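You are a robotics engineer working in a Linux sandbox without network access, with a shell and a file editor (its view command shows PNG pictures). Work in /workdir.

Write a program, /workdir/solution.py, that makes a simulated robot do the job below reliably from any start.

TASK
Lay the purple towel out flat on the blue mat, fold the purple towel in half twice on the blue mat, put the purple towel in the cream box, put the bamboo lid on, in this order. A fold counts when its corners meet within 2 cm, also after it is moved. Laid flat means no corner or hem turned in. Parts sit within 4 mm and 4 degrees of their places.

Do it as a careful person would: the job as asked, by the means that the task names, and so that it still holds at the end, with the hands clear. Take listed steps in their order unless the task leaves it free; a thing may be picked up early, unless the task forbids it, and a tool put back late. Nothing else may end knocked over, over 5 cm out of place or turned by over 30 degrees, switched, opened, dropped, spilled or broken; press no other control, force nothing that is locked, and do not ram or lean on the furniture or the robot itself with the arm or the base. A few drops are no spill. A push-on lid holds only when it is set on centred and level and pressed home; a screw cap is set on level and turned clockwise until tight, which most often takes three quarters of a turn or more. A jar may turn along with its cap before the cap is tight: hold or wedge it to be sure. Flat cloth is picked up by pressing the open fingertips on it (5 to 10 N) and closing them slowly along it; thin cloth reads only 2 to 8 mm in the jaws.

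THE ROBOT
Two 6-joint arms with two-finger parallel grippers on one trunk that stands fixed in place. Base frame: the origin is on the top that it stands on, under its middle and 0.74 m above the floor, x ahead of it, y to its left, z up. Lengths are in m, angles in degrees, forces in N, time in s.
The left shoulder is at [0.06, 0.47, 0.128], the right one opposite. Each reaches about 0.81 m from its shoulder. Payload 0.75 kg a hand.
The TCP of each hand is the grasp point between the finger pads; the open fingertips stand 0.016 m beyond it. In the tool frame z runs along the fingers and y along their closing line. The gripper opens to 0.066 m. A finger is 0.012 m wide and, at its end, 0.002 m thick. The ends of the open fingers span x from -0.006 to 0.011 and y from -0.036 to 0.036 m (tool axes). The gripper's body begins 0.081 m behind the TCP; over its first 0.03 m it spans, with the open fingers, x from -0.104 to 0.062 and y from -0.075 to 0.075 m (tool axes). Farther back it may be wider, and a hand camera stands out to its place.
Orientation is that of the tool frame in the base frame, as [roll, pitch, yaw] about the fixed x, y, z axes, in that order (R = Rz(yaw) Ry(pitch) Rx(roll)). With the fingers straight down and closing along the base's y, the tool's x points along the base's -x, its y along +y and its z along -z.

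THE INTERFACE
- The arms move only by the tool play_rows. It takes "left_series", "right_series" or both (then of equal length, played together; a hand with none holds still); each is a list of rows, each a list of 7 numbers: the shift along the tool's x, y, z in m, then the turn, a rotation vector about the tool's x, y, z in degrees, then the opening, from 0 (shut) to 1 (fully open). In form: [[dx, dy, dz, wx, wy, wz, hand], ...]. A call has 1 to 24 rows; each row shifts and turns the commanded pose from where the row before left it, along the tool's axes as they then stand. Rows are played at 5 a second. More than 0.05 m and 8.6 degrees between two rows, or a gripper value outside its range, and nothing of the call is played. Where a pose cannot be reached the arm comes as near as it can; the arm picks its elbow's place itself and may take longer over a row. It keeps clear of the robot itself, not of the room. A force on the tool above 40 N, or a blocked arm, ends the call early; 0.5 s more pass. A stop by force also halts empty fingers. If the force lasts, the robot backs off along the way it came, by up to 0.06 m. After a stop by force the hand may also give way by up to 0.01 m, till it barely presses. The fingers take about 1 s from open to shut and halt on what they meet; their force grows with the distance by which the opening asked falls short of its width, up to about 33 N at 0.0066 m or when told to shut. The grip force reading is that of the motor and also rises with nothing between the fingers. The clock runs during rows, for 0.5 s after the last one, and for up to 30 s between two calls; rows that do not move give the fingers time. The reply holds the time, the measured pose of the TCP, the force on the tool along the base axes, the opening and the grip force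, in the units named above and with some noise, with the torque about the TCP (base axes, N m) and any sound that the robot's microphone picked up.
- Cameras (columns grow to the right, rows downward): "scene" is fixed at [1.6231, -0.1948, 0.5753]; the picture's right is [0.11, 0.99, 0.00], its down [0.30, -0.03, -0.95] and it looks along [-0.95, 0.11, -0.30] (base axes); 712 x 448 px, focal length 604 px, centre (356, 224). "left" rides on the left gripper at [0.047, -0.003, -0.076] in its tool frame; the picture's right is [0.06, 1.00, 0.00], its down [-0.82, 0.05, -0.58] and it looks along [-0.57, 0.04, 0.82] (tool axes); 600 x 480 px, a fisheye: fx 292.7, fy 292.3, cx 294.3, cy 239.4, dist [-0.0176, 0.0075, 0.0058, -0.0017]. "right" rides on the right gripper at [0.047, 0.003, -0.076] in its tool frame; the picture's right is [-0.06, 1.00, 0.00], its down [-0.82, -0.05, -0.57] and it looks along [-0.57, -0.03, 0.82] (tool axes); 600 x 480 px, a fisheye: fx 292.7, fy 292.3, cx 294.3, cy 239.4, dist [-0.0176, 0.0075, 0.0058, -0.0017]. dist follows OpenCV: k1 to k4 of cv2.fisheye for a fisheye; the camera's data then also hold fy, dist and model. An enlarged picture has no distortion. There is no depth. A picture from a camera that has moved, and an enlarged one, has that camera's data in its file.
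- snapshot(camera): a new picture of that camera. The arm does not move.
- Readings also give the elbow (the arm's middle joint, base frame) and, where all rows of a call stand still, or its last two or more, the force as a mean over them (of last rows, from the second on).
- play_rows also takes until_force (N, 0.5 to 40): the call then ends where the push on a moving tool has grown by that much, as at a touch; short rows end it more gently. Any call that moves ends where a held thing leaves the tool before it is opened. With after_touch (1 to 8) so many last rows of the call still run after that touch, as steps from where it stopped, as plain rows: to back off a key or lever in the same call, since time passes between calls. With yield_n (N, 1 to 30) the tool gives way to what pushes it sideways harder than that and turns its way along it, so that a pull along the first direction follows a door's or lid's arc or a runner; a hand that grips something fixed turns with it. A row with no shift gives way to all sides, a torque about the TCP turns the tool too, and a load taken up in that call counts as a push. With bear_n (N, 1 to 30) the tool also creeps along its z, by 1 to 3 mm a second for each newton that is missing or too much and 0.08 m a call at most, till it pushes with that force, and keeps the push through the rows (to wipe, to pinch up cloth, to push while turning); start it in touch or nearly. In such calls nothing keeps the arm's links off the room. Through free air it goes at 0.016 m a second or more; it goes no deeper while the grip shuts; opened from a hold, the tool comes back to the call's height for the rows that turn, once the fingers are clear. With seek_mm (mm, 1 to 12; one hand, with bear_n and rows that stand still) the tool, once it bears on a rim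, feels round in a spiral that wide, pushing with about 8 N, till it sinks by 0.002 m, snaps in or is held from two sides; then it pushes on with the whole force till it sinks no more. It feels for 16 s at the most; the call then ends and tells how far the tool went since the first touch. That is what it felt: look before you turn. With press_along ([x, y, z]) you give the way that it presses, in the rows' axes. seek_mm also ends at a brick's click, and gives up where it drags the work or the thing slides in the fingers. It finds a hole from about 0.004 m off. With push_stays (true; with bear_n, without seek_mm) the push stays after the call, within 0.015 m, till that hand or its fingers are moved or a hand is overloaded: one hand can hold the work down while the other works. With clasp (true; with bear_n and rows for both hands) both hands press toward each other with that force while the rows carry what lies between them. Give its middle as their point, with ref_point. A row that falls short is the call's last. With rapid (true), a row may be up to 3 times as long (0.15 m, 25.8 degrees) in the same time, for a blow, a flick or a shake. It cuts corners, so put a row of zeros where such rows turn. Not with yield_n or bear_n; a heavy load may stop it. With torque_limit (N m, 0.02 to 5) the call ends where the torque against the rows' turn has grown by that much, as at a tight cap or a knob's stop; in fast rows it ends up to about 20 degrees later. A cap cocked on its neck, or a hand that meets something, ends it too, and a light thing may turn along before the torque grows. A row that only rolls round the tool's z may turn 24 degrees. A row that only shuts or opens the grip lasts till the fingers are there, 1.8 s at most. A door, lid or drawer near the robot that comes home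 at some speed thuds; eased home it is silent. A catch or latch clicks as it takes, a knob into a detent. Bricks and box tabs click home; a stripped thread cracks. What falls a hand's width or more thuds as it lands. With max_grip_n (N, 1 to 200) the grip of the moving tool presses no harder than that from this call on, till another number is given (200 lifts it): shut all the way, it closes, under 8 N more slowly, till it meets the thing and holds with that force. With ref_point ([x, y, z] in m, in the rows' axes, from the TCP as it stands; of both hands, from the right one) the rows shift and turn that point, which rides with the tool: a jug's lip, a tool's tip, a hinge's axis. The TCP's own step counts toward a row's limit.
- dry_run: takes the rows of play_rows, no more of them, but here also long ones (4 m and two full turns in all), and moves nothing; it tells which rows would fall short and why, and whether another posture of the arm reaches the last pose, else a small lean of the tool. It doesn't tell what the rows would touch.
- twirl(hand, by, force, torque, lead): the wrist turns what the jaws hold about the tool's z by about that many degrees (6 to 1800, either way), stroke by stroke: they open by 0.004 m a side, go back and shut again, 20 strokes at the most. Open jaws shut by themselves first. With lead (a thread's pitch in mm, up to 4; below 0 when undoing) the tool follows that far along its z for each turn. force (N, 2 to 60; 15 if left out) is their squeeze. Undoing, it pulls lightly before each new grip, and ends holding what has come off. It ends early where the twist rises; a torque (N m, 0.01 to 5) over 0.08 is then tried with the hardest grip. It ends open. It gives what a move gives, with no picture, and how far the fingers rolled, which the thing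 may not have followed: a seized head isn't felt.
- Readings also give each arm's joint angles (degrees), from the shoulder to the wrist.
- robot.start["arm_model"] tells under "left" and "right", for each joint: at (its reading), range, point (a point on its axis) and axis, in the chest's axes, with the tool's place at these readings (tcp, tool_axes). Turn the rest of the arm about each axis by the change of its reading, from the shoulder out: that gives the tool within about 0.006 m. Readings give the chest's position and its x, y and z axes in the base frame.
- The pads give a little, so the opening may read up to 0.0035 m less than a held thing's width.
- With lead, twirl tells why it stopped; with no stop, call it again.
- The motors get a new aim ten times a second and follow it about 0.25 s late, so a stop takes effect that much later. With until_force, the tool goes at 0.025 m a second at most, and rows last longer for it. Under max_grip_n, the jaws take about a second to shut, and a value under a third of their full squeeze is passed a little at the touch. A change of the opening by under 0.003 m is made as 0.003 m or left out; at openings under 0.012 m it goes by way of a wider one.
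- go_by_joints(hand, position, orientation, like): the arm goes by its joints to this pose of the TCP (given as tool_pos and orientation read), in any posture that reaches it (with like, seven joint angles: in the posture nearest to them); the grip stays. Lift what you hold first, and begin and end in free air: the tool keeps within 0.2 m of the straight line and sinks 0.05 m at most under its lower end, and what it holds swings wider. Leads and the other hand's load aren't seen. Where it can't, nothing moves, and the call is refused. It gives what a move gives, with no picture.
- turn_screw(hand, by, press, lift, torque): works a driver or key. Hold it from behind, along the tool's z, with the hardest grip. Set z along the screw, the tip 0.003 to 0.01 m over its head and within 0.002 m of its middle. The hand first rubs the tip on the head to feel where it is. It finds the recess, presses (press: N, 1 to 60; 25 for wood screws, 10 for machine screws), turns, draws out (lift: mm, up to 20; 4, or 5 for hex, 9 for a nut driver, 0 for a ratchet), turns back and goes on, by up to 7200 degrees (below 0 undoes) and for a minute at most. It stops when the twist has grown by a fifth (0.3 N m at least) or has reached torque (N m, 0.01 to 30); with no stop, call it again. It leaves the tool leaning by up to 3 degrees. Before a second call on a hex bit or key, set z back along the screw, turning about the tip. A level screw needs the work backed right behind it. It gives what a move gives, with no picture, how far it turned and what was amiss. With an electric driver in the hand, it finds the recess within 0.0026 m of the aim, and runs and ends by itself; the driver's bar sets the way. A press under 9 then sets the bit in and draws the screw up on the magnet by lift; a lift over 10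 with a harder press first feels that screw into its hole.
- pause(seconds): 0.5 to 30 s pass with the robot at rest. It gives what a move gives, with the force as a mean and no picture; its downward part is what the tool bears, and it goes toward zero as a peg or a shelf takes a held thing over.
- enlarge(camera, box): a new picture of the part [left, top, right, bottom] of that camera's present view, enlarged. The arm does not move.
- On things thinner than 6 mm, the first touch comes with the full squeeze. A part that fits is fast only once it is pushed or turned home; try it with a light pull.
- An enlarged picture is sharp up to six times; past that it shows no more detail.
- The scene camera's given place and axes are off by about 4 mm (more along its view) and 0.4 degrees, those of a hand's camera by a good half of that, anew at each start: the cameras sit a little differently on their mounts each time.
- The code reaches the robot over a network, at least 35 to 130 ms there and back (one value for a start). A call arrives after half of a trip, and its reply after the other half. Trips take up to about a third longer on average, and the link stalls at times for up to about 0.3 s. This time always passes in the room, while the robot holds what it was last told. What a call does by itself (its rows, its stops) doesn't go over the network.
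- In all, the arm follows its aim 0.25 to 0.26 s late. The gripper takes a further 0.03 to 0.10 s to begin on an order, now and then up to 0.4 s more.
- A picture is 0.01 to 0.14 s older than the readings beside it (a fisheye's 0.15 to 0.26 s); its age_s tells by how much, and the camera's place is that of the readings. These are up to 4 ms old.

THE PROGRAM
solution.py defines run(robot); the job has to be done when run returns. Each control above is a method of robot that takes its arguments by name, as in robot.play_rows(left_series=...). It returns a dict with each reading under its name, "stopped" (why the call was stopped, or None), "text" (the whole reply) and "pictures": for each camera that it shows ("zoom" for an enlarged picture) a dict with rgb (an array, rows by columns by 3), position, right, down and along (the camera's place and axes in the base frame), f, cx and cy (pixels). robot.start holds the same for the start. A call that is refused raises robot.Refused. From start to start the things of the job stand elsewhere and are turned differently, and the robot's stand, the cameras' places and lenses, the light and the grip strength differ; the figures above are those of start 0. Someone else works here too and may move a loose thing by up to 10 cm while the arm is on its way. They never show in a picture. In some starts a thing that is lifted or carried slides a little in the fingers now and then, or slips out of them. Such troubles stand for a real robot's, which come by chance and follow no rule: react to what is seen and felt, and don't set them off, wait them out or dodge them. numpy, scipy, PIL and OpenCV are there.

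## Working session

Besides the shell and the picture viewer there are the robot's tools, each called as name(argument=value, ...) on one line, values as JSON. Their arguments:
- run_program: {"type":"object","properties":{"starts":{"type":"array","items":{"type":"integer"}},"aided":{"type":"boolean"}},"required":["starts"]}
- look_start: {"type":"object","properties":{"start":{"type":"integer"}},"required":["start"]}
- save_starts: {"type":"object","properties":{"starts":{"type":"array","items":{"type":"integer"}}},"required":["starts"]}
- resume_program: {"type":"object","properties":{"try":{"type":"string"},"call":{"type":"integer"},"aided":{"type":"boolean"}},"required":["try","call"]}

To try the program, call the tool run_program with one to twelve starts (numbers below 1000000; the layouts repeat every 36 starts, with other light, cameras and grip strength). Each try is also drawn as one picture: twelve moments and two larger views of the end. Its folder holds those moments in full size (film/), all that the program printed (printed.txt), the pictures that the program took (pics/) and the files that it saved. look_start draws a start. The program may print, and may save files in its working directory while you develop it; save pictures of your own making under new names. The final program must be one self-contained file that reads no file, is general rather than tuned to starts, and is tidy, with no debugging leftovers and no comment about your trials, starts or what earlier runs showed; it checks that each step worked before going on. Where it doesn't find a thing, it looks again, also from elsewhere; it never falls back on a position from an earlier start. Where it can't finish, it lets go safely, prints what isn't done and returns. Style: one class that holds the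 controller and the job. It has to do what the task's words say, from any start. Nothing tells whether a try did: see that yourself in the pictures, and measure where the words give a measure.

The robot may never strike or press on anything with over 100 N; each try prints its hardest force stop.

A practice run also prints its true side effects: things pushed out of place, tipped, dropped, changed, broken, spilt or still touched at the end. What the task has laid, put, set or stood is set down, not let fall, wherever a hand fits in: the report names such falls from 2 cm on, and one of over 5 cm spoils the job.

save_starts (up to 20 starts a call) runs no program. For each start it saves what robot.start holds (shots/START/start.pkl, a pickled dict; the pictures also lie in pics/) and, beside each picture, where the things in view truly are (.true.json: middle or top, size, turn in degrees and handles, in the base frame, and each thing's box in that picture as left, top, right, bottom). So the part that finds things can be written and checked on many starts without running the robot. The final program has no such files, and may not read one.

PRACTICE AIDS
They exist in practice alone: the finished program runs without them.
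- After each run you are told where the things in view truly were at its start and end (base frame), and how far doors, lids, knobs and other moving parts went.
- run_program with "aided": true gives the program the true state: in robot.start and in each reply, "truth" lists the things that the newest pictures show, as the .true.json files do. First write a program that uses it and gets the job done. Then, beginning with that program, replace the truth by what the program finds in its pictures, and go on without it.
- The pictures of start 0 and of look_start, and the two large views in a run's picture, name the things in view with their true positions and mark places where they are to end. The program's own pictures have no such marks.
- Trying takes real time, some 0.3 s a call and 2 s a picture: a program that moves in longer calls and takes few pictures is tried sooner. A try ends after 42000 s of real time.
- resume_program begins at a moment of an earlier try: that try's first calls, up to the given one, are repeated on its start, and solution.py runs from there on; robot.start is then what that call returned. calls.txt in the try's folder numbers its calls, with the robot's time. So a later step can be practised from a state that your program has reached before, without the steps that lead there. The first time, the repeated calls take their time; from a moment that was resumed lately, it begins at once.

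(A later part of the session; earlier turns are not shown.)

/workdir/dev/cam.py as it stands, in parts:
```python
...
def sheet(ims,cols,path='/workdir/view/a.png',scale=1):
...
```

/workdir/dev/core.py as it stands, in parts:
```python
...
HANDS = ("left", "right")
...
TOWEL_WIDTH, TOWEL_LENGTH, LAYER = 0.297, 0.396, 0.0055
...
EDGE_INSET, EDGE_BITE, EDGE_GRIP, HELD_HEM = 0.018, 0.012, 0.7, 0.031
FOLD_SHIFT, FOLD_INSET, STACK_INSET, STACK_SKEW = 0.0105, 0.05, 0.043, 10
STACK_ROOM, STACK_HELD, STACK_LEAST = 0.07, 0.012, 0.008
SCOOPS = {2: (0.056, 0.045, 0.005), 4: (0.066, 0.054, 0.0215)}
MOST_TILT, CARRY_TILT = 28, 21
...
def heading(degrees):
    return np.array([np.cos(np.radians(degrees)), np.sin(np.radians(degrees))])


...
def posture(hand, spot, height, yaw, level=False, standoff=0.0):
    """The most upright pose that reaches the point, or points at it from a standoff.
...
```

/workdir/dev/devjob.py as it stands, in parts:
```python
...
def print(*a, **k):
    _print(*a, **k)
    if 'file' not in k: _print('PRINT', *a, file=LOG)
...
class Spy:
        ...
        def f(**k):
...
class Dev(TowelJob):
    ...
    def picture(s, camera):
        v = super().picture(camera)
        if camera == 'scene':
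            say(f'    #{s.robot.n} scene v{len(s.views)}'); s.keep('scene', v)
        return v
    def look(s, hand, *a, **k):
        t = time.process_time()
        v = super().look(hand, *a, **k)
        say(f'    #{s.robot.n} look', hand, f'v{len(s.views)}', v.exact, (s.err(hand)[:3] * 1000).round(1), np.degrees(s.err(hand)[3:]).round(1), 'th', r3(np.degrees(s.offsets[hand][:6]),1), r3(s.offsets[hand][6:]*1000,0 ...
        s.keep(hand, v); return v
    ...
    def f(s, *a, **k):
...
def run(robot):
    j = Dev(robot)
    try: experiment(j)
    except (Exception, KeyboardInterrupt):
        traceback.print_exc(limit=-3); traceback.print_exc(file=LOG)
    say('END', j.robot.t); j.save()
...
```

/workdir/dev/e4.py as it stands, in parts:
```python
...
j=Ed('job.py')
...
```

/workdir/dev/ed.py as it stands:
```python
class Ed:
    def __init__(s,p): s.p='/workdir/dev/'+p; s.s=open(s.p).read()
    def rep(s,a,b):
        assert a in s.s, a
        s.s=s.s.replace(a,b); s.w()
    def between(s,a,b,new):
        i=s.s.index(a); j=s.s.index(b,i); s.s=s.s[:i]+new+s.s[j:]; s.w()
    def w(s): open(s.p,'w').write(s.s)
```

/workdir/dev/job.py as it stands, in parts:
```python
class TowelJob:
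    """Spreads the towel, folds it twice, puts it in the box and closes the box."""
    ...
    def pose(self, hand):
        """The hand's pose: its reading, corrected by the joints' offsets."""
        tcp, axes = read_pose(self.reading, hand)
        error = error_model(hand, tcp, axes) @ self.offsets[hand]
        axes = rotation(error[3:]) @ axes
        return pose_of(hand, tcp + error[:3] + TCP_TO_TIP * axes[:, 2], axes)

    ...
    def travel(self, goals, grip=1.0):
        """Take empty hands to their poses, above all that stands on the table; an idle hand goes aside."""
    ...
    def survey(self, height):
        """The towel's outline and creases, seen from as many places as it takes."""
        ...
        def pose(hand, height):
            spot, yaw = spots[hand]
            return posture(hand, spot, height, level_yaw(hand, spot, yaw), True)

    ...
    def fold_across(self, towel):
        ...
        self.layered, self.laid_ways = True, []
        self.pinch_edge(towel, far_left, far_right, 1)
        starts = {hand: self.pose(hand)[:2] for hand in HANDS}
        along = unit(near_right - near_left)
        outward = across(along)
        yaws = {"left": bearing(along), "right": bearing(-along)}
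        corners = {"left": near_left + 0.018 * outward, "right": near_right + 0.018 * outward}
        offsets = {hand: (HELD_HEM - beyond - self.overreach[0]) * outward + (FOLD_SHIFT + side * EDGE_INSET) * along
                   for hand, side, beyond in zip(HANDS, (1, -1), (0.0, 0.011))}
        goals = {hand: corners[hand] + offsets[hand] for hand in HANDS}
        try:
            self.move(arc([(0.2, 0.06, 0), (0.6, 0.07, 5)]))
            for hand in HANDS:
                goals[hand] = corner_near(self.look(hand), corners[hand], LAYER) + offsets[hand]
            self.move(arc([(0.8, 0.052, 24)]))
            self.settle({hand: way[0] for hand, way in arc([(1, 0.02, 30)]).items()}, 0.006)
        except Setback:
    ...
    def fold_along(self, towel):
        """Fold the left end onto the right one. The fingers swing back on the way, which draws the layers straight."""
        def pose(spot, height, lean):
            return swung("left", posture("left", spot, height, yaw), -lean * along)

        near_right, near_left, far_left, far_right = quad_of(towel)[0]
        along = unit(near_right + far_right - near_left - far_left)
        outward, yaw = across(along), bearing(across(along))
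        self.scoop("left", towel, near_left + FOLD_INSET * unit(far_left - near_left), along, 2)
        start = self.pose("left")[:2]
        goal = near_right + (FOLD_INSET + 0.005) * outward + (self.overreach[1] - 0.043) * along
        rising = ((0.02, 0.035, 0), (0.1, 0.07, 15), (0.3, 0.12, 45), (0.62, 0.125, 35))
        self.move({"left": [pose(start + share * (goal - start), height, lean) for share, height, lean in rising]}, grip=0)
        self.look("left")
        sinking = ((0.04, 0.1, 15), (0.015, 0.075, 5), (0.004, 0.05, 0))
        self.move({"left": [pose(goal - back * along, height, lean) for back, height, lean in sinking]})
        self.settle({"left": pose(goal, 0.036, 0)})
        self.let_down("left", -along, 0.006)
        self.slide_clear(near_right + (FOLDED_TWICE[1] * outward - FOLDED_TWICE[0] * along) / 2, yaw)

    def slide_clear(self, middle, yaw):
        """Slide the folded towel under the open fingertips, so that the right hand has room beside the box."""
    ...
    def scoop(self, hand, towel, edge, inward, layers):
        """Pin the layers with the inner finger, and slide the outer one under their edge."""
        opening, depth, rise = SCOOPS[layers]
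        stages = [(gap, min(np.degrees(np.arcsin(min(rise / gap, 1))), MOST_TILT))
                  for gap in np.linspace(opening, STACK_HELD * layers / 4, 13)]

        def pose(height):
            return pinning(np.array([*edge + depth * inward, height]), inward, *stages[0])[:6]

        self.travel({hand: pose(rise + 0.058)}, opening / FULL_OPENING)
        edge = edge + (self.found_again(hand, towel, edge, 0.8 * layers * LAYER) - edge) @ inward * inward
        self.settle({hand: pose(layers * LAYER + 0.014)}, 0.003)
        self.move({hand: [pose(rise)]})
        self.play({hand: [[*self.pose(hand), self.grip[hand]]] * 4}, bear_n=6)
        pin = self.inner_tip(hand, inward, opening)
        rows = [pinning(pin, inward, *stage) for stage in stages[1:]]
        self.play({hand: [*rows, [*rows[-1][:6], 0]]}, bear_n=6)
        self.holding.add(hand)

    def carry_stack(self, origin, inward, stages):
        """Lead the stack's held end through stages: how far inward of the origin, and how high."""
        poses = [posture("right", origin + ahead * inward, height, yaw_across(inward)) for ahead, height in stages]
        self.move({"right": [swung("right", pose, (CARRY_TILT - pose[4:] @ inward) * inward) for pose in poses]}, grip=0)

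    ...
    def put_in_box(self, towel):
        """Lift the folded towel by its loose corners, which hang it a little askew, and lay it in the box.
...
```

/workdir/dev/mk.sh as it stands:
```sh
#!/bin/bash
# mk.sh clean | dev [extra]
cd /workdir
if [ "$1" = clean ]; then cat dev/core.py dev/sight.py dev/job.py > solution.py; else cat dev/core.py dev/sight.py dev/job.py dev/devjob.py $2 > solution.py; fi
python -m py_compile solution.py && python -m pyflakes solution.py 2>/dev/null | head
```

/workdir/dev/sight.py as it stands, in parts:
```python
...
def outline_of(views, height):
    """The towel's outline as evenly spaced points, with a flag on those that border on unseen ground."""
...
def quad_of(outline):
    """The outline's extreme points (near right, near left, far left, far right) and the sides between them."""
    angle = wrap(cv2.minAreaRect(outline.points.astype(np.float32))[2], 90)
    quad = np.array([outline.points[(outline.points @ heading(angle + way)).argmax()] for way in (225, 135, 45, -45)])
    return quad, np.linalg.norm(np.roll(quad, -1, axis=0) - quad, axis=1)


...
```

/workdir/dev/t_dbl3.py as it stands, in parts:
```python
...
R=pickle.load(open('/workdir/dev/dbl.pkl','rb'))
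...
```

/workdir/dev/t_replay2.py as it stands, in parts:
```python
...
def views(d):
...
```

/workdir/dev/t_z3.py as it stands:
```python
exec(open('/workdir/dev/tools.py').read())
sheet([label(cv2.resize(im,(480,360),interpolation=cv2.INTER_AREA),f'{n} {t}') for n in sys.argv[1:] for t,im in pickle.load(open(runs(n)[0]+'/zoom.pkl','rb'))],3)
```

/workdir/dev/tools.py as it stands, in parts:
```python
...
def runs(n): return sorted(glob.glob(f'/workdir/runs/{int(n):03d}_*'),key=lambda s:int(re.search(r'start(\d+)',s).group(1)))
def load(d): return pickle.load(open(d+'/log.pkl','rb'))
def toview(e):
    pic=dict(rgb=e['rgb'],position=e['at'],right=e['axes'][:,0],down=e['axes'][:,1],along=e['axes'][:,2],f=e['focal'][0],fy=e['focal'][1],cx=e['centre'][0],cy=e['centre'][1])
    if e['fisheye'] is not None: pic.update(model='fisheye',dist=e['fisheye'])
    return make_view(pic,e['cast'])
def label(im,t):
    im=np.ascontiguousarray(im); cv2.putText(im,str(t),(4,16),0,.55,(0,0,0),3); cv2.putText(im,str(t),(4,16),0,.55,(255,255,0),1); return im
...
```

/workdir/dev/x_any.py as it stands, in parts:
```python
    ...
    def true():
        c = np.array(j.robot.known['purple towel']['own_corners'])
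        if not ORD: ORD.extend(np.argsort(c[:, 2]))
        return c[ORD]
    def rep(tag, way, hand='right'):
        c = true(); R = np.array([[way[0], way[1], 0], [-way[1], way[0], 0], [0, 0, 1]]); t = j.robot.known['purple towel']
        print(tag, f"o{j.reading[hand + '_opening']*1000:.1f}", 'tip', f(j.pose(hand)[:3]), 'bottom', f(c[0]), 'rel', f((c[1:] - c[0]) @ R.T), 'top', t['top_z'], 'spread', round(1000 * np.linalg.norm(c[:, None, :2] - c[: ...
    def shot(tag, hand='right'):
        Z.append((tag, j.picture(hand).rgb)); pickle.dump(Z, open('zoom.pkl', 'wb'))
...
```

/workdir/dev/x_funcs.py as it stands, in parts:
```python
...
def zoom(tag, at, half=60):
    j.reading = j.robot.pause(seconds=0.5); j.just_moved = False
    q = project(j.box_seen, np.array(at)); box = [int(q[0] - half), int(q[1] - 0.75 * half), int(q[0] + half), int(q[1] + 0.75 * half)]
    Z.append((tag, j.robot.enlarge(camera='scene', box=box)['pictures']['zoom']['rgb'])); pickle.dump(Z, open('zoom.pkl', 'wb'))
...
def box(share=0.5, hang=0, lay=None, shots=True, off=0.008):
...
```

```bash
cd /workdir/dev; cat >> x_funcs.py <<'E'
G = TowelJob.run.__globals__
def tips(tag, way):
    c = true(); p = j.pose('right'); R = np.array([[way[0], way[1], 0], [-way[1], way[0], 0], [0, 0, 1]])
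    print(tag, f"o{j.reading['right_opening']*1000:.1f} z{p[2]*1000:.0f} lean", (R[:2, :2] @ p[4:]).round().astype(int), 'c-tip', f((c - p[:3]) @ R.T))
def trial(room=None, full=True, **consts):
    towel = args[0]; G.update(consts); j.box_seen = j.picture('scene'); j.look('left'); true()
    if room:
        G['STACK_ROOM'] = room; j.travel({'left': posture('left', towel.points.mean(0), 0.12, 0)}); j.slide_clear(towel.points.mean(0), 0); towel = j.survey(4 * LAYER)
    rep('MAT', np.array([0, 1.]), 'left'); Y = np.array([0, 1.])
    class Done(Exception): pass
    def carry(_, origin, inward, stages):
        if len(stages) == 1: tips('  scooped', inward); shot('scooped')
        TowelJob.carry_stack(j, origin, inward, stages); tips('  stage', inward)
        if len(stages) == 1 or len(stages) > 4: zoom('stage', j.pose('right')[:3] + [0, 0, 0.01], 45)
        if not full and len(stages) == 3: raise Done
    Dev.carry_stack = carry
    try: j.put_in_box(towel); print('OK')
    except Setback as e: print('SETBACK', e)
    except Done: return
    rep('BOXED', -heading(j.box[3])); print([l.strip() for l in open('log.txt') if 'GAP' in l][-1:]); Z.append(('last', j.views[-1]['rgb'])); pickle.dump(Z, open('zoom.pkl', 'wb'))
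E
cat > plan.json <<'E'
[["116_start74/states/150_put_in_box","trial(0.125, MOST_TILT=45)"]]
E
echo 0 > k.txt; ./mk.sh dev dev/x_any.py; ls ../runs/116_start74/states | grep put_in
```

```text
150_put_in_box.pkl
```

resume_program(try="116_start74", call=150, aided=true)

```text
start 74: the program ran to its end; ended at 272 s after 51 calls; force stops 0; side effects: none; picture: runs/117_start74/film.png
truly, at the start (base frame, m): purple towel middle [0.395, 0.521, 0.026], its own corners [[0.398, 0.44, 0.003], [0.497, 0.55, 0.01], [0.282, 0.564, 0.003], [0.427, 0.432, 0.045]], 23% lying open; blue mat top [0.385, 0.155, 0.0], turned 90.0 degrees; cream box top [0.372, -0.181, 0.005], turned 96.0 degrees; cream box middle [0.372, -0.181, 0.028], turned 96.0 degrees; bamboo lid middle [0.326, -0.444, 0.017], turned 93.0 degrees
truly, at the end (base frame, m): purple towel middle [0.376, -0.179, 0.02], its own corners [[0.451, -0.234, 0.011], [0.471, -0.238, 0.008], [0.466, -0.245, 0.012], [0.448, -0.227, 0.008]], 25% lying open; blue mat top [0.385, 0.155, 0.0], turned 90.0 degrees; cream box top [0.372, -0.183, 0.005], turned 95.0 degrees; cream box middle [0.372, -0.183, 0.028], turned 95.0 degrees; bamboo lid middle [0.326, -0.444, 0.017], turned 93.0 degrees
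VARIANT ['116_start74/states/150_put_in_box', 'trial(0.125, MOST_TILT=45)']
MAT o65.7 tip [222 267 318] bottom [220 55 3] rel [[-10 4 6] [-11 -7 11] [-6 -2 22]] top 0.029 spread 13
  scooped o13.2 z12 lean [45 -1] c-tip [[-5 41 -10] [-18 36 -9] [-18 27 -9] [-29 44 9]]
  stage o12.5 z45 lean [20 -4] c-tip [[-7 35 -19] [-19 32 -14] [-20 26 -11] [-23 44 19]]
  stage o12.2 z228 lean [ 42 -14] c-tip [[-9 9 -37] [-8 24 -29] [-13 20 -22] [-27 43 3]]
  stage o11.2 z190 lean [21 -1] c-tip [[-20 8 -38] [-11 29 -26] [-18 22 -17] [-25 34 17]]
  stage o11.2 z105 lean [21  0] c-tip [[-18 7 -37] [-12 28 -25] [-17 21 -16] [-24 32 19]]
  stage o11.2 z26 lean [21 -1] c-tip [[-11 17 -18] [-9 22 -18] [-19 18 -12] [-24 33 18]]
OK
BOXED o66.0 tip [475 -209 121] bottom [448 -227 8] rel [[-2 7 3] [-22 13 0] [-16 20 4]] top 0.04 spread 25
['GAP [-8.8, 8.4] 12.1']
```

```bash
cd /workdir/dev; python t_z3.py 117
```

```text
(no output)
```

View /workdir/view/a.png

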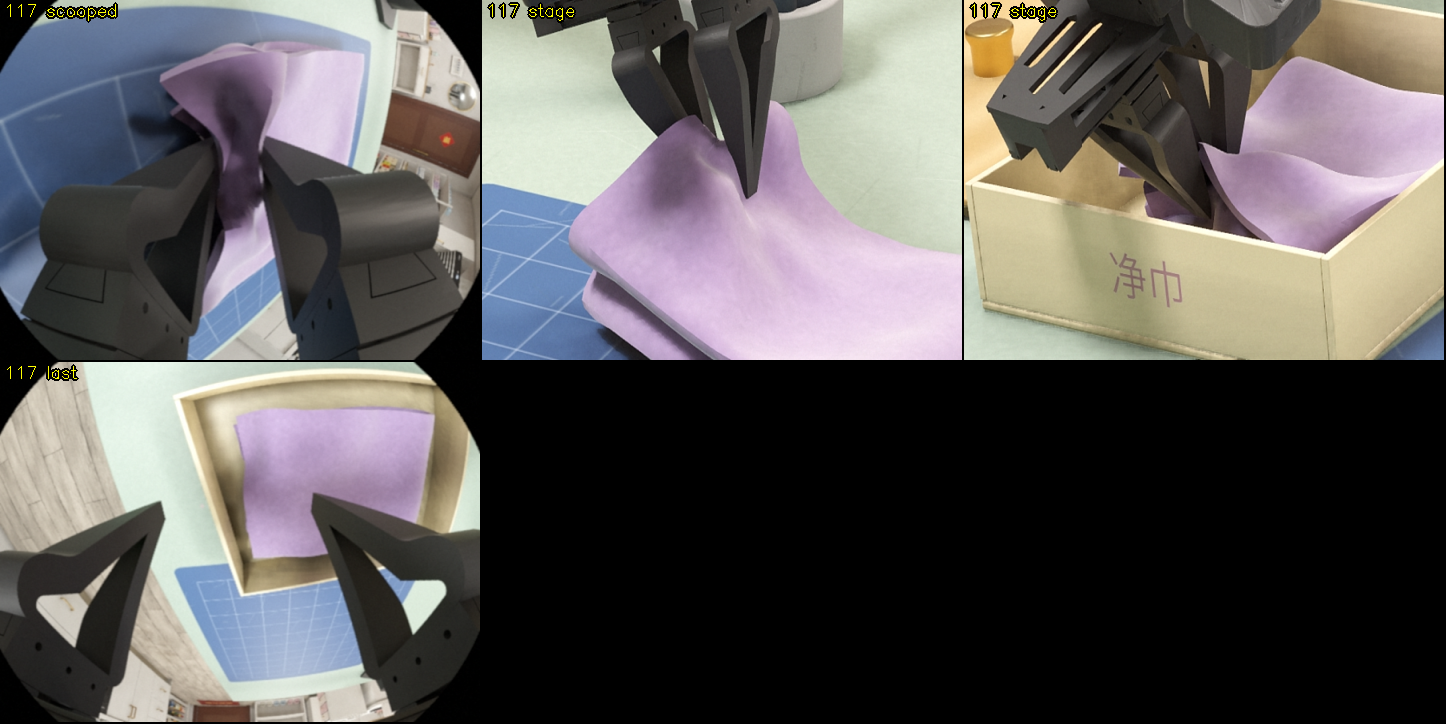

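```bash
cd /workdir/dev; python t_lay2.py 77 82 91 92 93 101 113 114 115 2>&1 | grep -v scoop2 | awk '{print}' | cut -c1-120 | awk '/o[0-9]+\.[0-9] z/{print}' | head -90; head -5 ../runs/098_start117/calls.txt | cut -c1-200
```

```text
1 0.1 s snapshot
2 3.7 s play_rows
3 4.8 s pause
4 4.9 s snapshot
5 5.1 s snapshot
```

```bash
cd /workdir/dev; for n in 82 91 92 93 113 114 115; do python t_lay2.py $n 2>&1 | cut -c1-120 | tail -32; done | grep -v -E "^ +File|^ +\^|Traceback" | head -120
```

```text
/082_start52 scoop2 openings [6.8, 4.9, 4.9, 4.9, 4.9, 4.9]
   164 o10.8 z 11 corners-tip [[-83 44 -7] [-100 43 3] [-101 48 9] [-87 42 17]]
   165 o10.4 z 27 corners-tip [[-76 48 -24] [-97 44 -2] [-98 48 6] [-85 40 14]]
   166 o10.4 z 209 corners-tip [[-14 57 -61] [-62 63 -47] [-66 66 -39] [-67 52 -18]]
   167 o10.4 z 222 corners-tip [[54 -4 -44] [72 31 -30] [70 36 -26] [54 46 -3]]
   170 o10.4 z 115 corners-tip [[-46 28 -36] [-70 -1 -36] [-68 -8 -35] [-62 -27 -11]]
   173 o10.4 z 26 corners-tip [[-44 -26 -17] [-42 -44 -18] [-37 -57 -18] [-38 -75 -3]]
   174 o56.0 z 18 corners-tip [[-18 -22 -10] [-17 -42 -10] [-13 -55 -10] [-15 -79 0]]
   175 o55.9 z 73 corners-tip [[-19 -23 -65] [-18 -42 -65] [-13 -55 -65] [-14 -82 -56]]
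/082_start53 scoop2 openings [7.3, 4.8, 4.8, 4.8, 4.8]
/082_start53 scoop2 openings [7.1, 4.8]
/082_start54 scoop2 openings [4.6, 4.3, 4.3, 4.3, 4.3, 4.3, 4.3]
   179 o12.5 z 11 corners-tip [[-91 52 -8] [-96 54 -1] [-96 58 5] [-78 50 20]]
   180 o11.9 z 33 corners-tip [[-82 53 -27] [-90 53 -12] [-91 57 -5] [-77 47 19]]
   181 o11.9 z 209 corners-tip [[-39 59 -52] [-55 61 -41] [-58 62 -36] [-67 51 -5]]
   182 o11.6 z 220 corners-tip [[44 27 -57] [51 44 -45] [52 48 -40] [44 61 -6]]
   185 o11.6 z 114 corners-tip [[-40 -19 -57] [-53 -39 -44] [-54 -43 -39] [-46 -55 -5]]
   188 o11.6 z 27 corners-tip [[-39 -87 -19] [-34 -96 -14] [-36 -97 -8] [-37 -77 5]]
   189 o56.4 z 17 corners-tip [[-13 -102 -8] [-7 -110 -3] [-7 -113 3] [-13 -96 9]]
   190 o56.4 z 71 corners-tip [[-14 -101 -62] [-7 -107 -57] [-8 -110 -51] [-13 -94 -45]]
/082_start55 scoop2 openings [6.7, 4.9, 4.9, 4.9, 4.9]
/082_start55 scoop2 openings [7.0, 6.4, 6.4, 6.4, 6.4]
    a,b=int(m[-1]),int(r[-1]); st,args=pickle.load(open(f'{d}/states/{b}_release_stack.pkl','rb')); way=args[0]; order=N
                       ~^^^^
IndexError: list index out of range
   19 o11.0 z 10 corners-tip [[-26 35 6] [-35 29 8] [-41 31 17] [-25 29 35]]
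   20 o9.9 z 45 corners-tip [[-20 39 6] [-32 33 10] [-36 35 18] [-19 32 37]]
   21 o9.7 z 232 corners-tip [[-23 38 -6] [-32 35 -5] [-37 38 3] [-23 42 26]]
   22 o9.1 z 191 corners-tip [[-31 -33 2] [-27 -35 6] [-35 -39 15] [-41 -18 37]]
   25 o9.1 z 104 corners-tip [[-32 33 2] [-34 29 6] [-38 36 15] [-15 41 37]]
   28 o9.5 z 25 corners-tip [[-33 28 4] [-35 24 9] [-40 32 18] [-21 33 37]]
   29 o50.7 z 20 corners-tip [[-27 19 1] [-27 41 13] [-30 42 20] [-16 33 30]]
   30 o50.3 z 73 corners-tip [[-47 40 -62] [-34 47 -60] [-35 46 -54] [-26 39 -46]]
/092_start40 scoop2 openings [7.1, 4.6, 4.6, 4.6]
   37 o12.9 z 10 corners-tip [[-24 41 -6] [-26 41 2] [-36 41 15] [-21 37 34]]
   38 o11.7 z 36 corners-tip [[-22 43 -2] [-23 42 7] [-31 43 21] [-14 39 38]]
   39 o11.6 z 261 corners-tip [[-21 42 -7] [-22 42 2] [-30 45 14] [-13 42 34]]
   40 o10.5 z 187 corners-tip [[-44 -3 -8] [-47 -5 3] [-49 -9 12] [-40 7 37]]
   43 o10.5 z 99 corners-tip [[-20 40 -9] [-23 42 3] [-27 41 11] [-9 40 36]]
   46 o10.5 z 26 corners-tip [[-21 37 -6] [-23 40 3] [-28 40 12] [-13 38 35]]
   47 o49.6 z 22 corners-tip [[-19 38 -14] [-24 46 -9] [-26 47 6] [-15 36 16]]
   48 o49.6 z 77 corners-tip [[-25 40 -69] [-32 46 -66] [-32 42 -60] [-22 34 -49]]
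/093_start56 scoop2 openings [6.2, 4.6, 4.3, 4.3]
   158 o11.6 z 11 corners-tip [[-23 48 -7] [-28 44 -5] [-33 39 3] [-2 40 49]]
   159 o11.1 z 35 corners-tip [[-21 49 -1] [-26 44 2] [-31 39 11] [5 41 48]]
   160 o11.1 z 259 corners-tip [[-21 47 -9] [-27 43 -4] [-31 39 4] [4 45 43]]
   161 o10.8 z 191 corners-tip [[-46 -10 -7] [-41 -16 2] [-42 -21 10] [-39 18 46]]
   164 o10.8 z 100 corners-tip [[-19 43 -8] [-25 37 1] [-29 37 9] [10 42 45]]
   167 o11.1 z 24 corners-tip [[-21 40 -7] [-24 37 0] [-30 35 9] [12 40 46]]
   168 o50.2 z 21 corners-tip [[-10 43 -12] [-15 46 -8] [-20 45 0] [-7 46 25]]
   169 o50.2 z 76 corners-tip [[-19 47 -64] [-24 49 -60] [-29 43 -56] [-19 41 -35]]
/093_start57 scoop2 openings [6.1, 4.3, 4.3, 4.3, 4.3]
   172 o11.5 z 11 corners-tip [[-24 40 -4] [-29 37 -3] [-34 34 3] [-20 40 39]]
   173 o10.8 z 36 corners-tip [[-23 40 0] [-29 38 4] [-32 36 10] [-9 43 43]]
   174 o10.8 z 260 corners-tip [[-22 42 -11] [-27 41 -8] [-31 40 -2] [-11 54 32]]
   175 o10.4 z 185 corners-tip [[-39 -16 -4] [-42 -19 6] [-40 -24 14] [-42 9 48]]
   178 o10.4 z 104 corners-tip [[-24 33 -4] [-29 36 6] [-32 33 13] [-1 43 47]]
   181 o10.8 z 23 corners-tip [[-26 30 0] [-28 35 7] [-33 33 13] [5 42 48]]
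   182 o50.0 z 20 corners-tip [[-11 39 8] [-19 43 14] [-28 43 19] [1 32 49]]
   183 o50.0 z 72 corners-tip [[-19 39 -63] [-30 40 -64] [-35 42 -61] [-27 42 -47]]
/093_start58 scoop2 openings [6.0, 4.2, 4.2, 4.2]
/093_start59 scoop2 openings [6.2, 4.3, 4.3, 4.3, 4.3, 4.3]
/093_start59 scoop2 openings [6.5, 4.6, 4.6, 4.6, 4.6, 4.6]
    a,b=int(m[-1]),int(r[-1]); st,args=pickle.load(open(f'{d}/states/{b}_release_stack.pkl','rb')); way=args[0]; order=N
                       ~^^^^
IndexError: list index out of range
   43 o11.8 z 11 corners-tip [[-11 40 -3] [-16 42 2] [-14 49 37] [3 48 49]]
   44 o11.4 z 42 corners-tip [[-12 41 0] [-15 44 6] [-10 48 40] [6 50 48]]
   47 o11.4 z 254 corners-tip [[-12 40 -5] [-15 43 0] [-10 52 33] [4 56 39]]
   50 o11.0 z 183 corners-tip [[-31 -11 -5] [-33 -17 6] [-44 -8 36] [-47 6 42]]
   54 o11.0 z 104 corners-tip [[-29 -13 -6] [-31 -18 5] [-44 -8 35] [-48 5 41]]
   58 o11.0 z 53 corners-tip [[-28 -13 -7] [-31 -18 4] [-44 -9 34] [-47 4 40]]
   61 o11.0 z 28 corners-tip [[-14 27 -6] [-21 29 5] [-14 42 35] [-2 47 40]]
   64 o11.4 z 21 corners-tip [[-15 26 -7] [-20 31 2] [-15 42 33] [-6 46 40]]
   67 o50.9 z 19 corners-tip [[-3 28 -11] [-15 36 1] [-8 40 17] [-5 45 26]]
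   68 o50.5 z 64 corners-tip [[-11 21 -56] [-21 30 -52] [-20 36 -39] [-19 43 -32]]
114_start117 scoop2 openings [6.8, 5.7, 5.7, 5.7]
   43 o11.4 z 11 corners-tip [[-12 43 -1] [-17 47 5] [-21 39 13] [-6 48 51]]
   44 o11.0 z 38 corners-tip [[-11 43 2] [-15 46 9] [-18 38 17] [-1 48 51]]
   47 o11.0 z 239 corners-tip [[-11 42 -7] [-16 46 -1] [-19 40 8] [-4 56 42]]
   50 o10.6 z 191 corners-tip [[-32 -10 -10] [-39 -14 5] [-33 -14 11] [-45 8 49]]
   54 o10.6 z 104 corners-tip [[-31 -12 -10] [-38 -15 5] [-31 -15 12] [-45 7 50]]
   58 o10.6 z 53 corners-tip [[-30 -12 -10] [-37 -14 4] [-31 -15 11] [-44 7 49]]
   61 o10.6 z 29 corners-tip [[-18 28 -7] [-19 36 4] [-18 29 11] [3 44 49]]
   64 o10.6 z 21 corners-tip [[-14 31 -6] [-19 36 7] [-19 29 13] [2 41 52]]
   67 o50.9 z 18 corners-tip [[-11 38 -4] [-17 44 1] [-22 36 10] [-13 46 25]]
   68 o51.3 z 65 corners-tip [[-23 36 -57] [-28 38 -52] [-29 36 -47] [-26 44 -41]]
115_start124 scoop2 openings [7.3, 6.2, 6.2, 6.2]
   42 o13.5 z 13 corners-tip [[-18 30 -10] [-25 26 -9] [-30 23 -2] [-18 41 47]]
   43 o13.2 z 44 corners-tip [[-19 33 -10] [-26 28 -8] [-29 25 0] [-11 44 48]]
   46 o13.2 z 226 corners-tip [[-14 31 -22] [-22 26 -21] [-27 25 -14] [-18 53 35]]
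   49 o13.0 z 192 corners-tip [[-30 -26 -13] [-26 -30 -12] [-25 -33 -3] [-48 -11 50]]
   53 o13.0 z 105 corners-tip [[-29 -27 -13] [-24 -32 -12] [-24 -35 -3] [-46 -14 51]]
   57 o13.0 z 54 corners-tip [[-29 -27 -14] [-24 -31 -13] [-24 -34 -4] [-46 -13 50]]
   60 o13.0 z 30 corners-tip [[-26 31 -13] [-30 27 -12] [-32 27 -4] [-11 47 49]]
   63 o13.2 z 20 corners-tip [[-25 30 -12] [-30 26 -12] [-33 27 -3] [-11 45 51]]
   66 o50.2 z 18 corners-tip [[-10 30 -10] [-22 45 -9] [-27 41 -5] [-23 44 22]]
   67 o50.0 z 66 corners-tip [[-21 32 -56] [-31 42 -55] [-35 37 -50] [-34 39 -37]]
```

```bash
cd /workdir/dev; cp job.py job_v16.py; cp core.py core_v16.py; cat > /tmp/e.py <<'E'
exec(open('ed.py').read())
j=Ed('job.py')
j.rep('zip(HANDS, (1, -1), (0.0, 0.011))','zip(HANDS, (1, -1), (0.0, 0.005))')
j.rep('''        goal = near_right + (FOLD_INSET + 0.005) * outward + (self.overreach[1] - 0.043) * along
''','''        ends = towel.points[np.linalg.norm(towel.points - near_right, axis=1) < 0.025]
        goal = ((ends @ outward).min() + FOLD_INSET + 0.007) * outward + ((ends @ along).max() + self.overreach[1] - 0.051) * along
''')
j.rep('''        opening, depth, rise = SCOOPS[layers]
''','''        opening, depth, rise = SCOOPS[layers]
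        edge = towel.points[np.linalg.norm(towel.points - edge, axis=1).argmin()]
''')
Ed('core.py').rep('STACK_SKEW = 0.0105,','STACK_SKEW = 0.0055,')
E
python /tmp/e.py; cat > x_nolid.py <<'E'
CAP = 380
Dev.close_box = lambda s: None
E
./mk.sh dev dev/x_nolid.py
```

```text
(no output)
```

run_program(starts=[75,82,89,96,103,106], aided=true)

```text
start 75: the program ran to its end; ended at 382 s after 258 calls; force stops 0; side effects: tw towel is still touched; picture: runs/118_start75/film.png
truly, at the start (base frame, m): purple towel middle [0.368, 0.422, 0.026], its own corners [[0.36, 0.341, 0.003], [0.477, 0.429, 0.01], [0.269, 0.491, 0.003], [0.375, 0.32, 0.039]], 24% lying open; blue mat top [0.335, 0.055, 0.0], turned 90.0 degrees; cream box top [0.308, -0.28, 0.005], turned 98.0 degrees; cream box middle [0.308, -0.28, 0.028], turned 98.0 degrees; bamboo lid middle [0.312, -0.527, 0.017], turned 97.0 degrees
truly, at the end (base frame, m): purple towel middle [0.27, 0.264, 0.082], its own corners [[0.272, 0.277, 0.003], [0.273, 0.365, 0.279], [0.214, 0.295, 0.029], [0.364, 0.157, 0.005]], 26% lying open; blue mat top [0.335, 0.055, 0.0], turned 90.0 degrees; cream box top [0.309, -0.28, 0.005], turned 98.0 degrees; cream box middle [0.309, -0.28, 0.028], turned 98.0 degrees; bamboo lid middle [0.312, -0.527, 0.017], turned 97.0 degrees
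Trying again: the folds came apart in the box.
Trying again: the towel did not hang by a corner.
Trying again: the load slipped out of the fingers.
Traceback (most recent call last):
  File "solution.py", line 770, in move
    self.play({hand: path[:24] for hand, path in paths.items()})
    ~~~~~~~~~^^^^^^^^^^^^^^^^^^^^^^^^^^^^^^^^^^^^^^^^^^^^^^^^^^^
  File "solution.py", line 741, in play
    self.reading, self.just_moved = self.robot.play_rows(**series, **options), True
                                    ~~~~~~~~~~~~~~~~~~~~^^^^^^^^^^^^^^^^^^^^^
  File "solution.py", line 1449, in f
    if s.t > CAP: raise KeyboardInterrupt('cap')
                  ^^^^^^^^^^^^^^^^^^^^^^^^^^^^^^
KeyboardInterrupt: cap

start 82: the program ran to its end; ended at 230 s after 170 calls; force stops 0; side effects: none; picture: runs/118_start82/film.png
truly, at the start (base frame, m): purple towel middle [0.308, 0.438, 0.022], its own corners [[0.32, 0.36, 0.003], [0.42, 0.476, 0.012], [0.198, 0.51, 0.003], [0.344, 0.369, 0.051]], 30% lying open; blue mat top [0.335, 0.105, 0.0], turned 90.0 degrees; cream box top [0.286, -0.207, 0.005], turned 109.0 degrees; cream box middle [0.286, -0.207, 0.028], turned 109.0 degrees; bamboo lid middle [0.302, -0.488, 0.017], turned 92.0 degrees; mirror pan middle [0.269, 0.3, -0.172], turned 90.0 degrees
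truly, at the end (base frame, m): purple towel middle [0.299, -0.236, 0.021], its own corners [[0.402, -0.281, 0.008], [0.403, -0.275, 0.014], [0.4, -0.283, 0.029], [0.389, -0.279, 0.008]], 24% lying open; blue mat top [0.335, 0.105, 0.0], turned 90.0 degrees; cream box top [0.293, -0.235, 0.005], turned 106.0 degrees; cream box middle [0.293, -0.235, 0.028], turned 106.0 degrees; bamboo lid middle [0.302, -0.488, 0.017], turned 92.0 degrees
The job is done.

start 89: the program ran to its end; ended at 382 s after 268 calls; force stops 0; side effects: none; picture: runs/118_start89/film.png
truly, at the start (base frame, m): purple towel middle [0.42, 0.399, 0.021], its own corners [[0.401, 0.322, 0.003], [0.536, 0.391, 0.01], [0.342, 0.484, 0.003], [0.422, 0.305, 0.048]], 31% lying open; blue mat top [0.385, 0.055, 0.0], turned 90.0 degrees; cream box top [0.336, -0.264, 0.005], turned 93.0 degrees; cream box middle [0.336, -0.264, 0.028], turned 93.0 degrees; bamboo lid middle [0.338, -0.518, 0.017], turned 81.0 degrees
truly, at the end (base frame, m): purple towel middle [0.367, 0.07, 0.003], its own corners [[0.462, -0.128, 0.003], [0.523, 0.259, 0.003], [0.229, 0.271, 0.013], [0.207, -0.115, 0.005]], 97% lying open; blue mat top [0.385, 0.055, 0.0], turned 90.0 degrees; cream box top [0.339, -0.264, 0.005], turned 94.0 degrees; cream box middle [0.339, -0.264, 0.028], turned 94.0 degrees; bamboo lid middle [0.338, -0.518, 0.017], turned 81.0 degrees
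Trying again: the folds came apart in the box.
Traceback (most recent call last):
  File "solution.py", line 1474, in picture
    v = super().picture(camera)
  File "solution.py", line 842, in picture
    self.reading, self.just_moved = self.robot.pause(seconds=0.5), False
                                    ~~~~~~~~~~~~~~~~^^^^^^^^^^^^^
  File "solution.py", line 1449, in f
    if s.t > CAP: raise KeyboardInterrupt('cap')
                  ^^^^^^^^^^^^^^^^^^^^^^^^^^^^^^
KeyboardInterrupt: cap

start 96: the program ran to its end; ended at 382 s after 279 calls; force stops 0; side effects: none; picture: runs/118_start96/film.png
truly, at the start (base frame, m): purple towel middle [0.385, 0.462, 0.023], its own corners [[0.389, 0.384, 0.003], [0.487, 0.504, 0.015], [0.265, 0.528, 0.003], [0.419, 0.383, 0.046]], 25% lying open; blue mat top [0.385, 0.155, 0.0], turned 90.0 degrees; cream box top [0.344, -0.177, 0.005], turned 91.0 degrees; cream box middle [0.344, -0.177, 0.028], turned 91.0 degrees; bamboo lid middle [0.337, -0.429, 0.017], turned 91.0 degrees
truly, at the end (base frame, m): purple towel middle [0.38, 0.178, 0.013], its own corners [[0.237, 0.254, 0.004], [0.447, -0.046, 0.018], [0.483, 0.081, 0.005], [0.441, 0.398, 0.02]], 44% lying open; blue mat top [0.385, 0.155, 0.0], turned 90.0 degrees; cream box top [0.346, -0.177, 0.005], turned 91.0 degrees; cream box middle [0.346, -0.177, 0.028], turned 91.0 degrees; bamboo lid middle [0.337, -0.429, 0.017], turned 91.0 degrees
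Trying again: the folds came apart in the box.
Trying again: the load slipped out of the fingers.
Traceback (most recent call last):
  File "solution.py", line 1474, in picture
    v = super().picture(camera)
  File "solution.py", line 842, in picture
    self.reading, self.just_moved = self.robot.pause(seconds=0.5), False
                                    ~~~~~~~~~~~~~~~~^^^^^^^^^^^^^
  File "solution.py", line 1449, in f
    if s.t > CAP: raise KeyboardInterrupt('cap')
                  ^^^^^^^^^^^^^^^^^^^^^^^^^^^^^^
KeyboardInterrupt: cap

start 103: the program ran to its end; ended at 382 s after 274 calls; force stops 0; side effects: tw towel is still touched; picture: runs/118_start103/film.png
truly, at the start (base frame, m): purple towel middle [0.309, 0.432, 0.026], its own corners [[0.311, 0.35, 0.003], [0.411, 0.461, 0.009], [0.193, 0.48, 0.003], [0.343, 0.342, 0.043]], 23% lying open; blue mat top [0.335, 0.105, 0.0], turned 90.0 degrees; cream box top [0.279, -0.221, 0.005], turned 75.0 degrees; cream box middle [0.279, -0.221, 0.028], turned 75.0 degrees; bamboo lid middle [0.331, -0.491, 0.017], turned 91.0 degrees
truly, at the end (base frame, m): purple towel middle [0.388, 0.144, 0.009], its own corners [[0.252, 0.07, 0.003], [0.434, 0.371, 0.003], [0.26, 0.212, 0.01], [0.466, -0.09, 0.003]], 54% lying open; blue mat top [0.335, 0.105, 0.0], turned 90.0 degrees; cream box top [0.276, -0.242, 0.005], turned 77.0 degrees; cream box middle [0.276, -0.242, 0.028], turned 77.0 degrees; bamboo lid middle [0.331, -0.491, 0.017], turned 91.0 degrees; dust extractor housing middle [0.192, -0.005, -0.318], turned 90.0 degrees; battery cell middle [0.31, 0.207, -0.324], turned 90.0 degrees; battery cell middle [0.31, 0.263, -0.324], turned 90.0 degrees; grille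 thumb nut middle [0.31, 0.335, -0.35], turned 90.0 degrees; grille thumb nut middle [0.31, 0.395, -0.35], turned 90.0 degrees; grille parts board middle [0.195, 0.3, -0.352], turned 90.0 degrees; yellow prep kit middle [0.25, 0.535, -0.354], turned 90.0 degrees
Trying again: the folds came apart in the box.
Traceback (most recent call last):
  File "solution.py", line 770, in move
    self.play({hand: path[:24] for hand, path in paths.items()})
    ~~~~~~~~~^^^^^^^^^^^^^^^^^^^^^^^^^^^^^^^^^^^^^^^^^^^^^^^^^^^
  File "solution.py", line 741, in play
    self.reading, self.just_moved = self.robot.play_rows(**series, **options), True
                                    ~~~~~~~~~~~~~~~~~~~~^^^^^^^^^^^^^^^^^^^^^
  File "solution.py", line 1449, in f
    if s.t > CAP: raise KeyboardInterrupt('cap')
                  ^^^^^^^^^^^^^^^^^^^^^^^^^^^^^^
KeyboardInterrupt: cap

start 106: the program ran to its end; ended at 380 s after 275 calls; force stops 0; side effects: tw towel is still touched; picture: runs/118_start106/film.png
truly, at the start (base frame, m): purple towel middle [0.394, 0.401, 0.022], its own corners [[0.395, 0.325, 0.003], [0.51, 0.427, 0.013], [0.294, 0.478, 0.003], [0.413, 0.322, 0.05]], 30% lying open; blue mat top [0.385, 0.055, 0.0], turned 90.0 degrees; cream box top [0.39, -0.293, 0.005], turned 85.0 degrees; cream box middle [0.39, -0.293, 0.028], turned 85.0 degrees; bamboo lid middle [0.351, -0.538, 0.017], turned 88.0 degrees
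truly, at the end (base frame, m): purple towel middle [0.371, 0.073, 0.005], its own corners [[0.518, 0.259, 0.003], [0.439, 0.068, 0.009], [0.229, -0.127, 0.018], [0.225, 0.258, 0.003]], 82% lying open; blue mat top [0.385, 0.055, 0.0], turned 90.0 degrees; cream box top [0.392, -0.29, 0.005], turned 85.0 degrees; cream box middle [0.392, -0.29, 0.028], turned 85.0 degrees; bamboo lid middle [0.351, -0.538, 0.017], turned 88.0 degrees; dust extractor housing middle [0.242, -0.055, -0.318], turned 90.0 degrees; wrist rest lid middle [0.29, 0.2, -0.337], turned 90.0 degrees; battery cell middle [0.36, 0.213, -0.324], turned 90.0 degrees; battery cell middle [0.36, 0.157, -0.324], turned 90.0 degrees; grille parts board middle [0.245, 0.25, -0.352], turned 90.0 degrees; speed knob middle [0.29, 0.33, -0.349], turned 90.0 degrees; grille thumb nut middle [0.36, 0.285, -0.35], turned 90.0 degrees; grille thumb nut middle [0.36, 0.345, -0.35], turned 90.0 degrees; fan impeller middle [0.25, -0.284, -0.348], turned 90.0 degrees; fan motor middle [0.345, -0.275, -0.332], turned 90.0 degrees
Trying again: the folds came apart in the box.
Traceback (most recent call last):
  File "solution.py", line 770, in move
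    self.play({hand: path[:24] for hand, path in paths.items()})
    ~~~~~~~~~^^^^^^^^^^^^^^^^^^^^^^^^^^^^^^^^^^^^^^^^^^^^^^^^^^^
  File "solution.py", line 741, in play
    self.reading, self.just_moved = self.robot.play_rows(**series, **options), True
                                    ~~~~~~~~~~~~~~~~~~~~^^^^^^^^^^^^^^^^^^^^^
  File "solution.py", line 1449, in f
    if s.t > CAP: raise KeyboardInterrupt('cap')
                  ^^^^^^^^^^^^^^^^^^^^^^^^^^^^^^
KeyboardInterrupt: cap
```

```bash
cd /workdir/dev; python t_all.py 118 | cut -c1-190; python t_lay2.py 118 | cut -c1-120
```

```text
118 75 F1 True B-A (right,over): left [6 -3] right [5 1] [393 136 386 139] ['[3.1, 8.1] 8.7', '[-0.4, -3.7] 3.8']
118 75  F2 True (in,out) [[-5 2] [-13 -9] [0 -5]] z [3 9 18 24] spread 16 [184 144 179 147] ['[-10.3, 12.9] 16.5']
118 82 F1 True B-A (right,over): left [8 -3] right [9 -4] [396 142 385 134] ['[0.8, 9.9] 9.9', '[-2.2, -4.8] 5.3']
118 82  F2 True (in,out) [[-8 -2] [-10 -9] [-1 -7]] z [3 9 14 22] spread 13 [185 142 179 146] ['[-0.9, 9.0] 9.1']
118 82   BOX True (in,out) [[-12 6] [3 5] [-2 -1]] z [8 8 14 29] spread 15 [144 176 138 177] ['[-2.6, 9.6] 10.0']
118 89 F1 True B-A (right,over): left [7 -1] right [7 -1] [396 138 387 138] ['[-2.0, 8.9] 9.1', '[-4.6, -1.3] 4.8']
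118 89  F2 True (in,out) [[-7 1] [-13 -10] [-4 -9]] z [3 9 14 26] spread 16 [192 140 179 143] ['[-3.2, 9.7] 10.2']
118 89   BOX False (in,out) [[-12 -12] [-11 -6] [-22 -11]] z [8 12 21 39] spread 24 [144 175 137 180] ['[-10.9, 23.7] 26.1']
118 96 F1 True B-A (right,over): left [7 5] right [3 -2] [392 140 390 136] ['[-5.4, 8.5] 10.1', '[1.2, -5.1] 5.2']
118 96  F2 True (in,out) [[-3 0] [-5 -3] [8 -7]] z [5 11 16 26] spread 14 [189 142 178 136] ['[2.6, 12.0] 12.3']
118 96   BOX False (in,out) [[-6 -7] [-9 -4] [-21 -1]] z [20 25 33 40] spread 21 [141 194 132 184] ['[2.0, 27.2] 27.3']
118 103 F1 True B-A (right,over): left [6 -1] right [8 -1] [398 140 388 138] ['[-2.8, 9.9] 10.3', '[-2.1, -5.0] 5.4']
118 103  F2 True (in,out) [[-7 1] [-6 -10] [5 -7]] z [4 10 15 23] spread 14 [187 144 178 147] ['[4.1, 9.1] 10.0']
118 103   BOX False (in,out) [[-10 -14] [-8 -5] [-18 -8]] z [8 22 28 39] spread 19 [142 197 127 180] ['[-9.3, 21.3] 23.3']
118 106 F1 True B-A (right,over): left [12 3] right [10 -7] [402 140 385 136] ['[-6.6, 12.5] 14.1', '[1.0, -13.1] 13.2']
118 106  F2 True (in,out) [[-10 -3] [-6 -2] [-1 -5]] z [4 10 15 25] spread 10 [187 141 187 143] ['[-1.4, 8.9] 9.1']
/118_start75 scoop2 openings [8.1, 6.6, 6.6, 6.6]
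   141 o8.8 z 12 corners-tip [[-17 31 0] [-15 36 17] [-12 30 34] [-5 34 31]]
   142 o8.1 z 41 corners-tip [[-14 34 5] [-9 37 21] [-8 29 37] [-1 33 33]]
   143 o8.1 z 255 corners-tip [[-18 29 5] [-11 36 18] [-10 30 35] [-1 33 31]]
   144 o8.1 z 188 corners-tip [[-29 -28 4] [-37 -19 17] [-30 -20 34] [-37 -5 30]]
   147 o8.1 z 101 corners-tip [[-30 26 3] [-20 36 16] [-22 28 32] [-8 37 28]]
   150 o8.4 z 26 corners-tip [[-31 25 5] [-23 35 13] [-25 29 30] [-15 36 24]]
   151 o50.4 z 21 corners-tip [[-17 28 -10] [-9 35 -5] [-21 30 7] [-9 36 6]]
   152 o50.2 z 76 corners-tip [[-21 30 -65] [-16 32 -61] [-29 23 -50] [-15 33 -51]]
/118_start82 scoop2 openings [6.7, 6.0, 5.8, 5.8, 5.8, 5.8]
   151 o13.9 z 11 corners-tip [[-23 30 -8] [-27 33 -3] [-23 35 10] [-2 40 50]]
   152 o11.5 z 46 corners-tip [[-26 25 -6] [-19 37 1] [-19 35 12] [5 41 50]]
   153 o11.5 z 249 corners-tip [[-25 24 -11] [-17 37 -5] [-19 36 7] [0 47 45]]
   154 o10.8 z 185 corners-tip [[-19 -32 -4] [-33 -22 1] [-29 -28 11] [-43 -5 48]]
   157 o10.8 z 102 corners-tip [[-30 21 -4] [-20 34 1] [-26 31 12] [-2 44 48]]
   160 o10.8 z 23 corners-tip [[-31 23 -3] [-22 33 0] [-26 31 11] [2 40 51]]
   161 o50.2 z 21 corners-tip [[-13 31 -13] [-25 40 -13] [-27 35 -5] [-23 39 10]]
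   162 o49.9 z 74 corners-tip [[-19 33 -66] [-31 36 -66] [-33 30 -60] [-29 38 -45]]
/118_start89 scoop2 openings [7.8, 6.5, 6.5, 6.5]
   176 o9.7 z 12 corners-tip [[-29 35 -9] [-34 37 1] [-30 33 7] [1 44 41]]
   177 o9.2 z 42 corners-tip [[-30 35 -10] [-30 43 4] [-27 38 10] [5 45 41]]
   178 o9.2 z 252 corners-tip [[-26 40 -7] [-28 46 -1] [-26 41 5] [6 51 34]]
   179 o8.4 z 188 corners-tip [[-38 -14 -2] [-43 -19 7] [-38 -19 11] [-39 16 40]]
   182 o8.4 z 104 corners-tip [[-20 35 -3] [-25 40 6] [-24 35 10] [10 42 39]]
   185 o8.4 z 24 corners-tip [[-19 37 1] [-23 43 8] [-23 36 11] [11 40 41]]
   186 o50.2 z 19 corners-tip [[-8 34 6] [-21 35 6] [-21 38 20] [1 40 39]]
   187 o50.0 z 73 corners-tip [[-40 27 -65] [-31 41 -61] [-30 35 -53] [-20 41 -36]]
/118_start96 scoop2 openings [7.8, 6.9, 6.9, 6.9, 6.9]
   151 o11.0 z 13 corners-tip [[-36 32 2] [-36 43 13] [-26 49 38] [-12 43 39]]
   152 o10.8 z 44 corners-tip [[-34 37 5] [-31 47 14] [-24 52 36] [-8 44 38]]
   153 o10.6 z 235 corners-tip [[-31 40 -11] [-29 51 -3] [-28 60 19] [-15 52 27]]
   154 o10.6 z 188 corners-tip [[-46 -11 1] [-54 -7 5] [-57 2 34] [-46 19 38]]
   157 o10.6 z 104 corners-tip [[-20 42 1] [-17 52 5] [-8 56 34] [11 48 38]]
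   160 o10.6 z 27 corners-tip [[-18 44 1] [-16 52 4] [-2 54 39] [9 47 39]]
   161 o50.4 z 21 corners-tip [[-14 40 -2] [-15 48 19] [-9 52 25] [1 49 27]]
   162 o50.1 z 74 corners-tip [[-32 46 -54] [-27 54 -49] [-24 51 -41] [-11 50 -34]]
118_start103 scoop2 openings [6.7, 5.4, 5.4, 5.4, 5.4, 5.4]
   152 o11.9 z 12 corners-tip [[-37 33 -3] [-40 37 5] [-34 31 14] [-16 43 40]]
   153 o11.1 z 39 corners-tip [[-34 38 1] [-36 41 8] [-31 33 17] [-9 43 43]]
   154 o11.1 z 258 corners-tip [[-33 42 -8] [-35 46 -2] [-31 40 7] [-10 55 32]]
   155 o11.1 z 186 corners-tip [[-50 -8 -1] [-55 -6 6] [-48 -7 13] [-45 19 41]]
   158 o11.1 z 104 corners-tip [[-27 42 -2] [-28 48 4] [-26 42 12] [-1 50 41]]
   161 o11.3 z 20 corners-tip [[-28 40 -1] [-30 45 6] [-28 40 13] [-8 46 43]]
   162 o50.0 z 19 corners-tip [[-13 46 -8] [-16 51 2] [-18 43 12] [-6 49 27]]
   163 o49.7 z 70 corners-tip [[-31 39 -62] [-23 54 -48] [-24 45 -42] [-15 50 -31]]
118_start106 scoop2 openings [7.3, 6.2, 6.0, 6.2, 6.2, 6.0]
   161 o8.8 z 11 corners-tip [[-26 48 1] [-37 43 1] [-41 44 13] [-27 50 37]]
   162 o8.6 z 38 corners-tip [[-26 49 -4] [-34 46 5] [-36 48 17] [-19 50 41]]
   163 o8.6 z 260 corners-tip [[-29 47 -7] [-34 48 -2] [-37 51 9] [-20 56 36]]
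   164 o8.6 z 186 corners-tip [[-47 2 -4] [-49 -2 1] [-53 -7 14] [-50 17 44]]
   167 o8.3 z 104 corners-tip [[-10 45 -4] [-15 47 1] [-22 49 15] [4 52 45]]
   170 o8.3 z 23 corners-tip [[-12 45 -3] [-17 44 1] [-25 46 16] [4 52 45]]
   171 o50.2 z 19 corners-tip [[-12 36 -2] [-14 49 6] [-12 53 12] [-9 49 24]]
   172 o50.2 z 73 corners-tip [[-15 37 -55] [-18 48 -49] [-17 52 -42] [-15 48 -29]]
```

```bash
cd /workdir/dev; cat > t_bp.py <<'E'
exec(open('/workdir/dev/tools.py').read())
ims=[]
for n in sys.argv[1:]:
  for d in runs(n):
    V,C=load(d); txt=open(d+'/log.txt').read()
    r=re.findall(r'STEP release_stack at #(\d+)',txt)
    if not r: continue
    b=int(r[0]); pre=[v for v in V if v['step']=='scoop' and v['name']=='right'][0]
    post=[v for v in V if v['call']>b and v['name']=='right'][0]
    ims+= [label(cv2.resize(pre['rgb'][20:320,100:560],(400,261)),d[-8:]+' pre'), label(cv2.resize(post['rgb'][60:290,130:470],(400,261),interpolation=cv2.INTER_CUBIC),d[-8:]+' box')]
    t=outline_of([toview(post)],0.026); print(d[-8:],(quad_of(t)[1]*1000).round(),round(t.area,4))
sheet(ims,4)
E
python t_bp.py 118
```

```text
_start75 [144. 172. 103. 196.] 0.0263
_start82 [144. 176. 138. 177.] 0.027
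_start89 [144. 175. 137. 180.] 0.0272
_start96 [141. 194. 132. 184.] 0.0274
start103 [142. 197. 127. 180.] 0.0278
start106 [141. 197. 121. 185.] 0.0277
```

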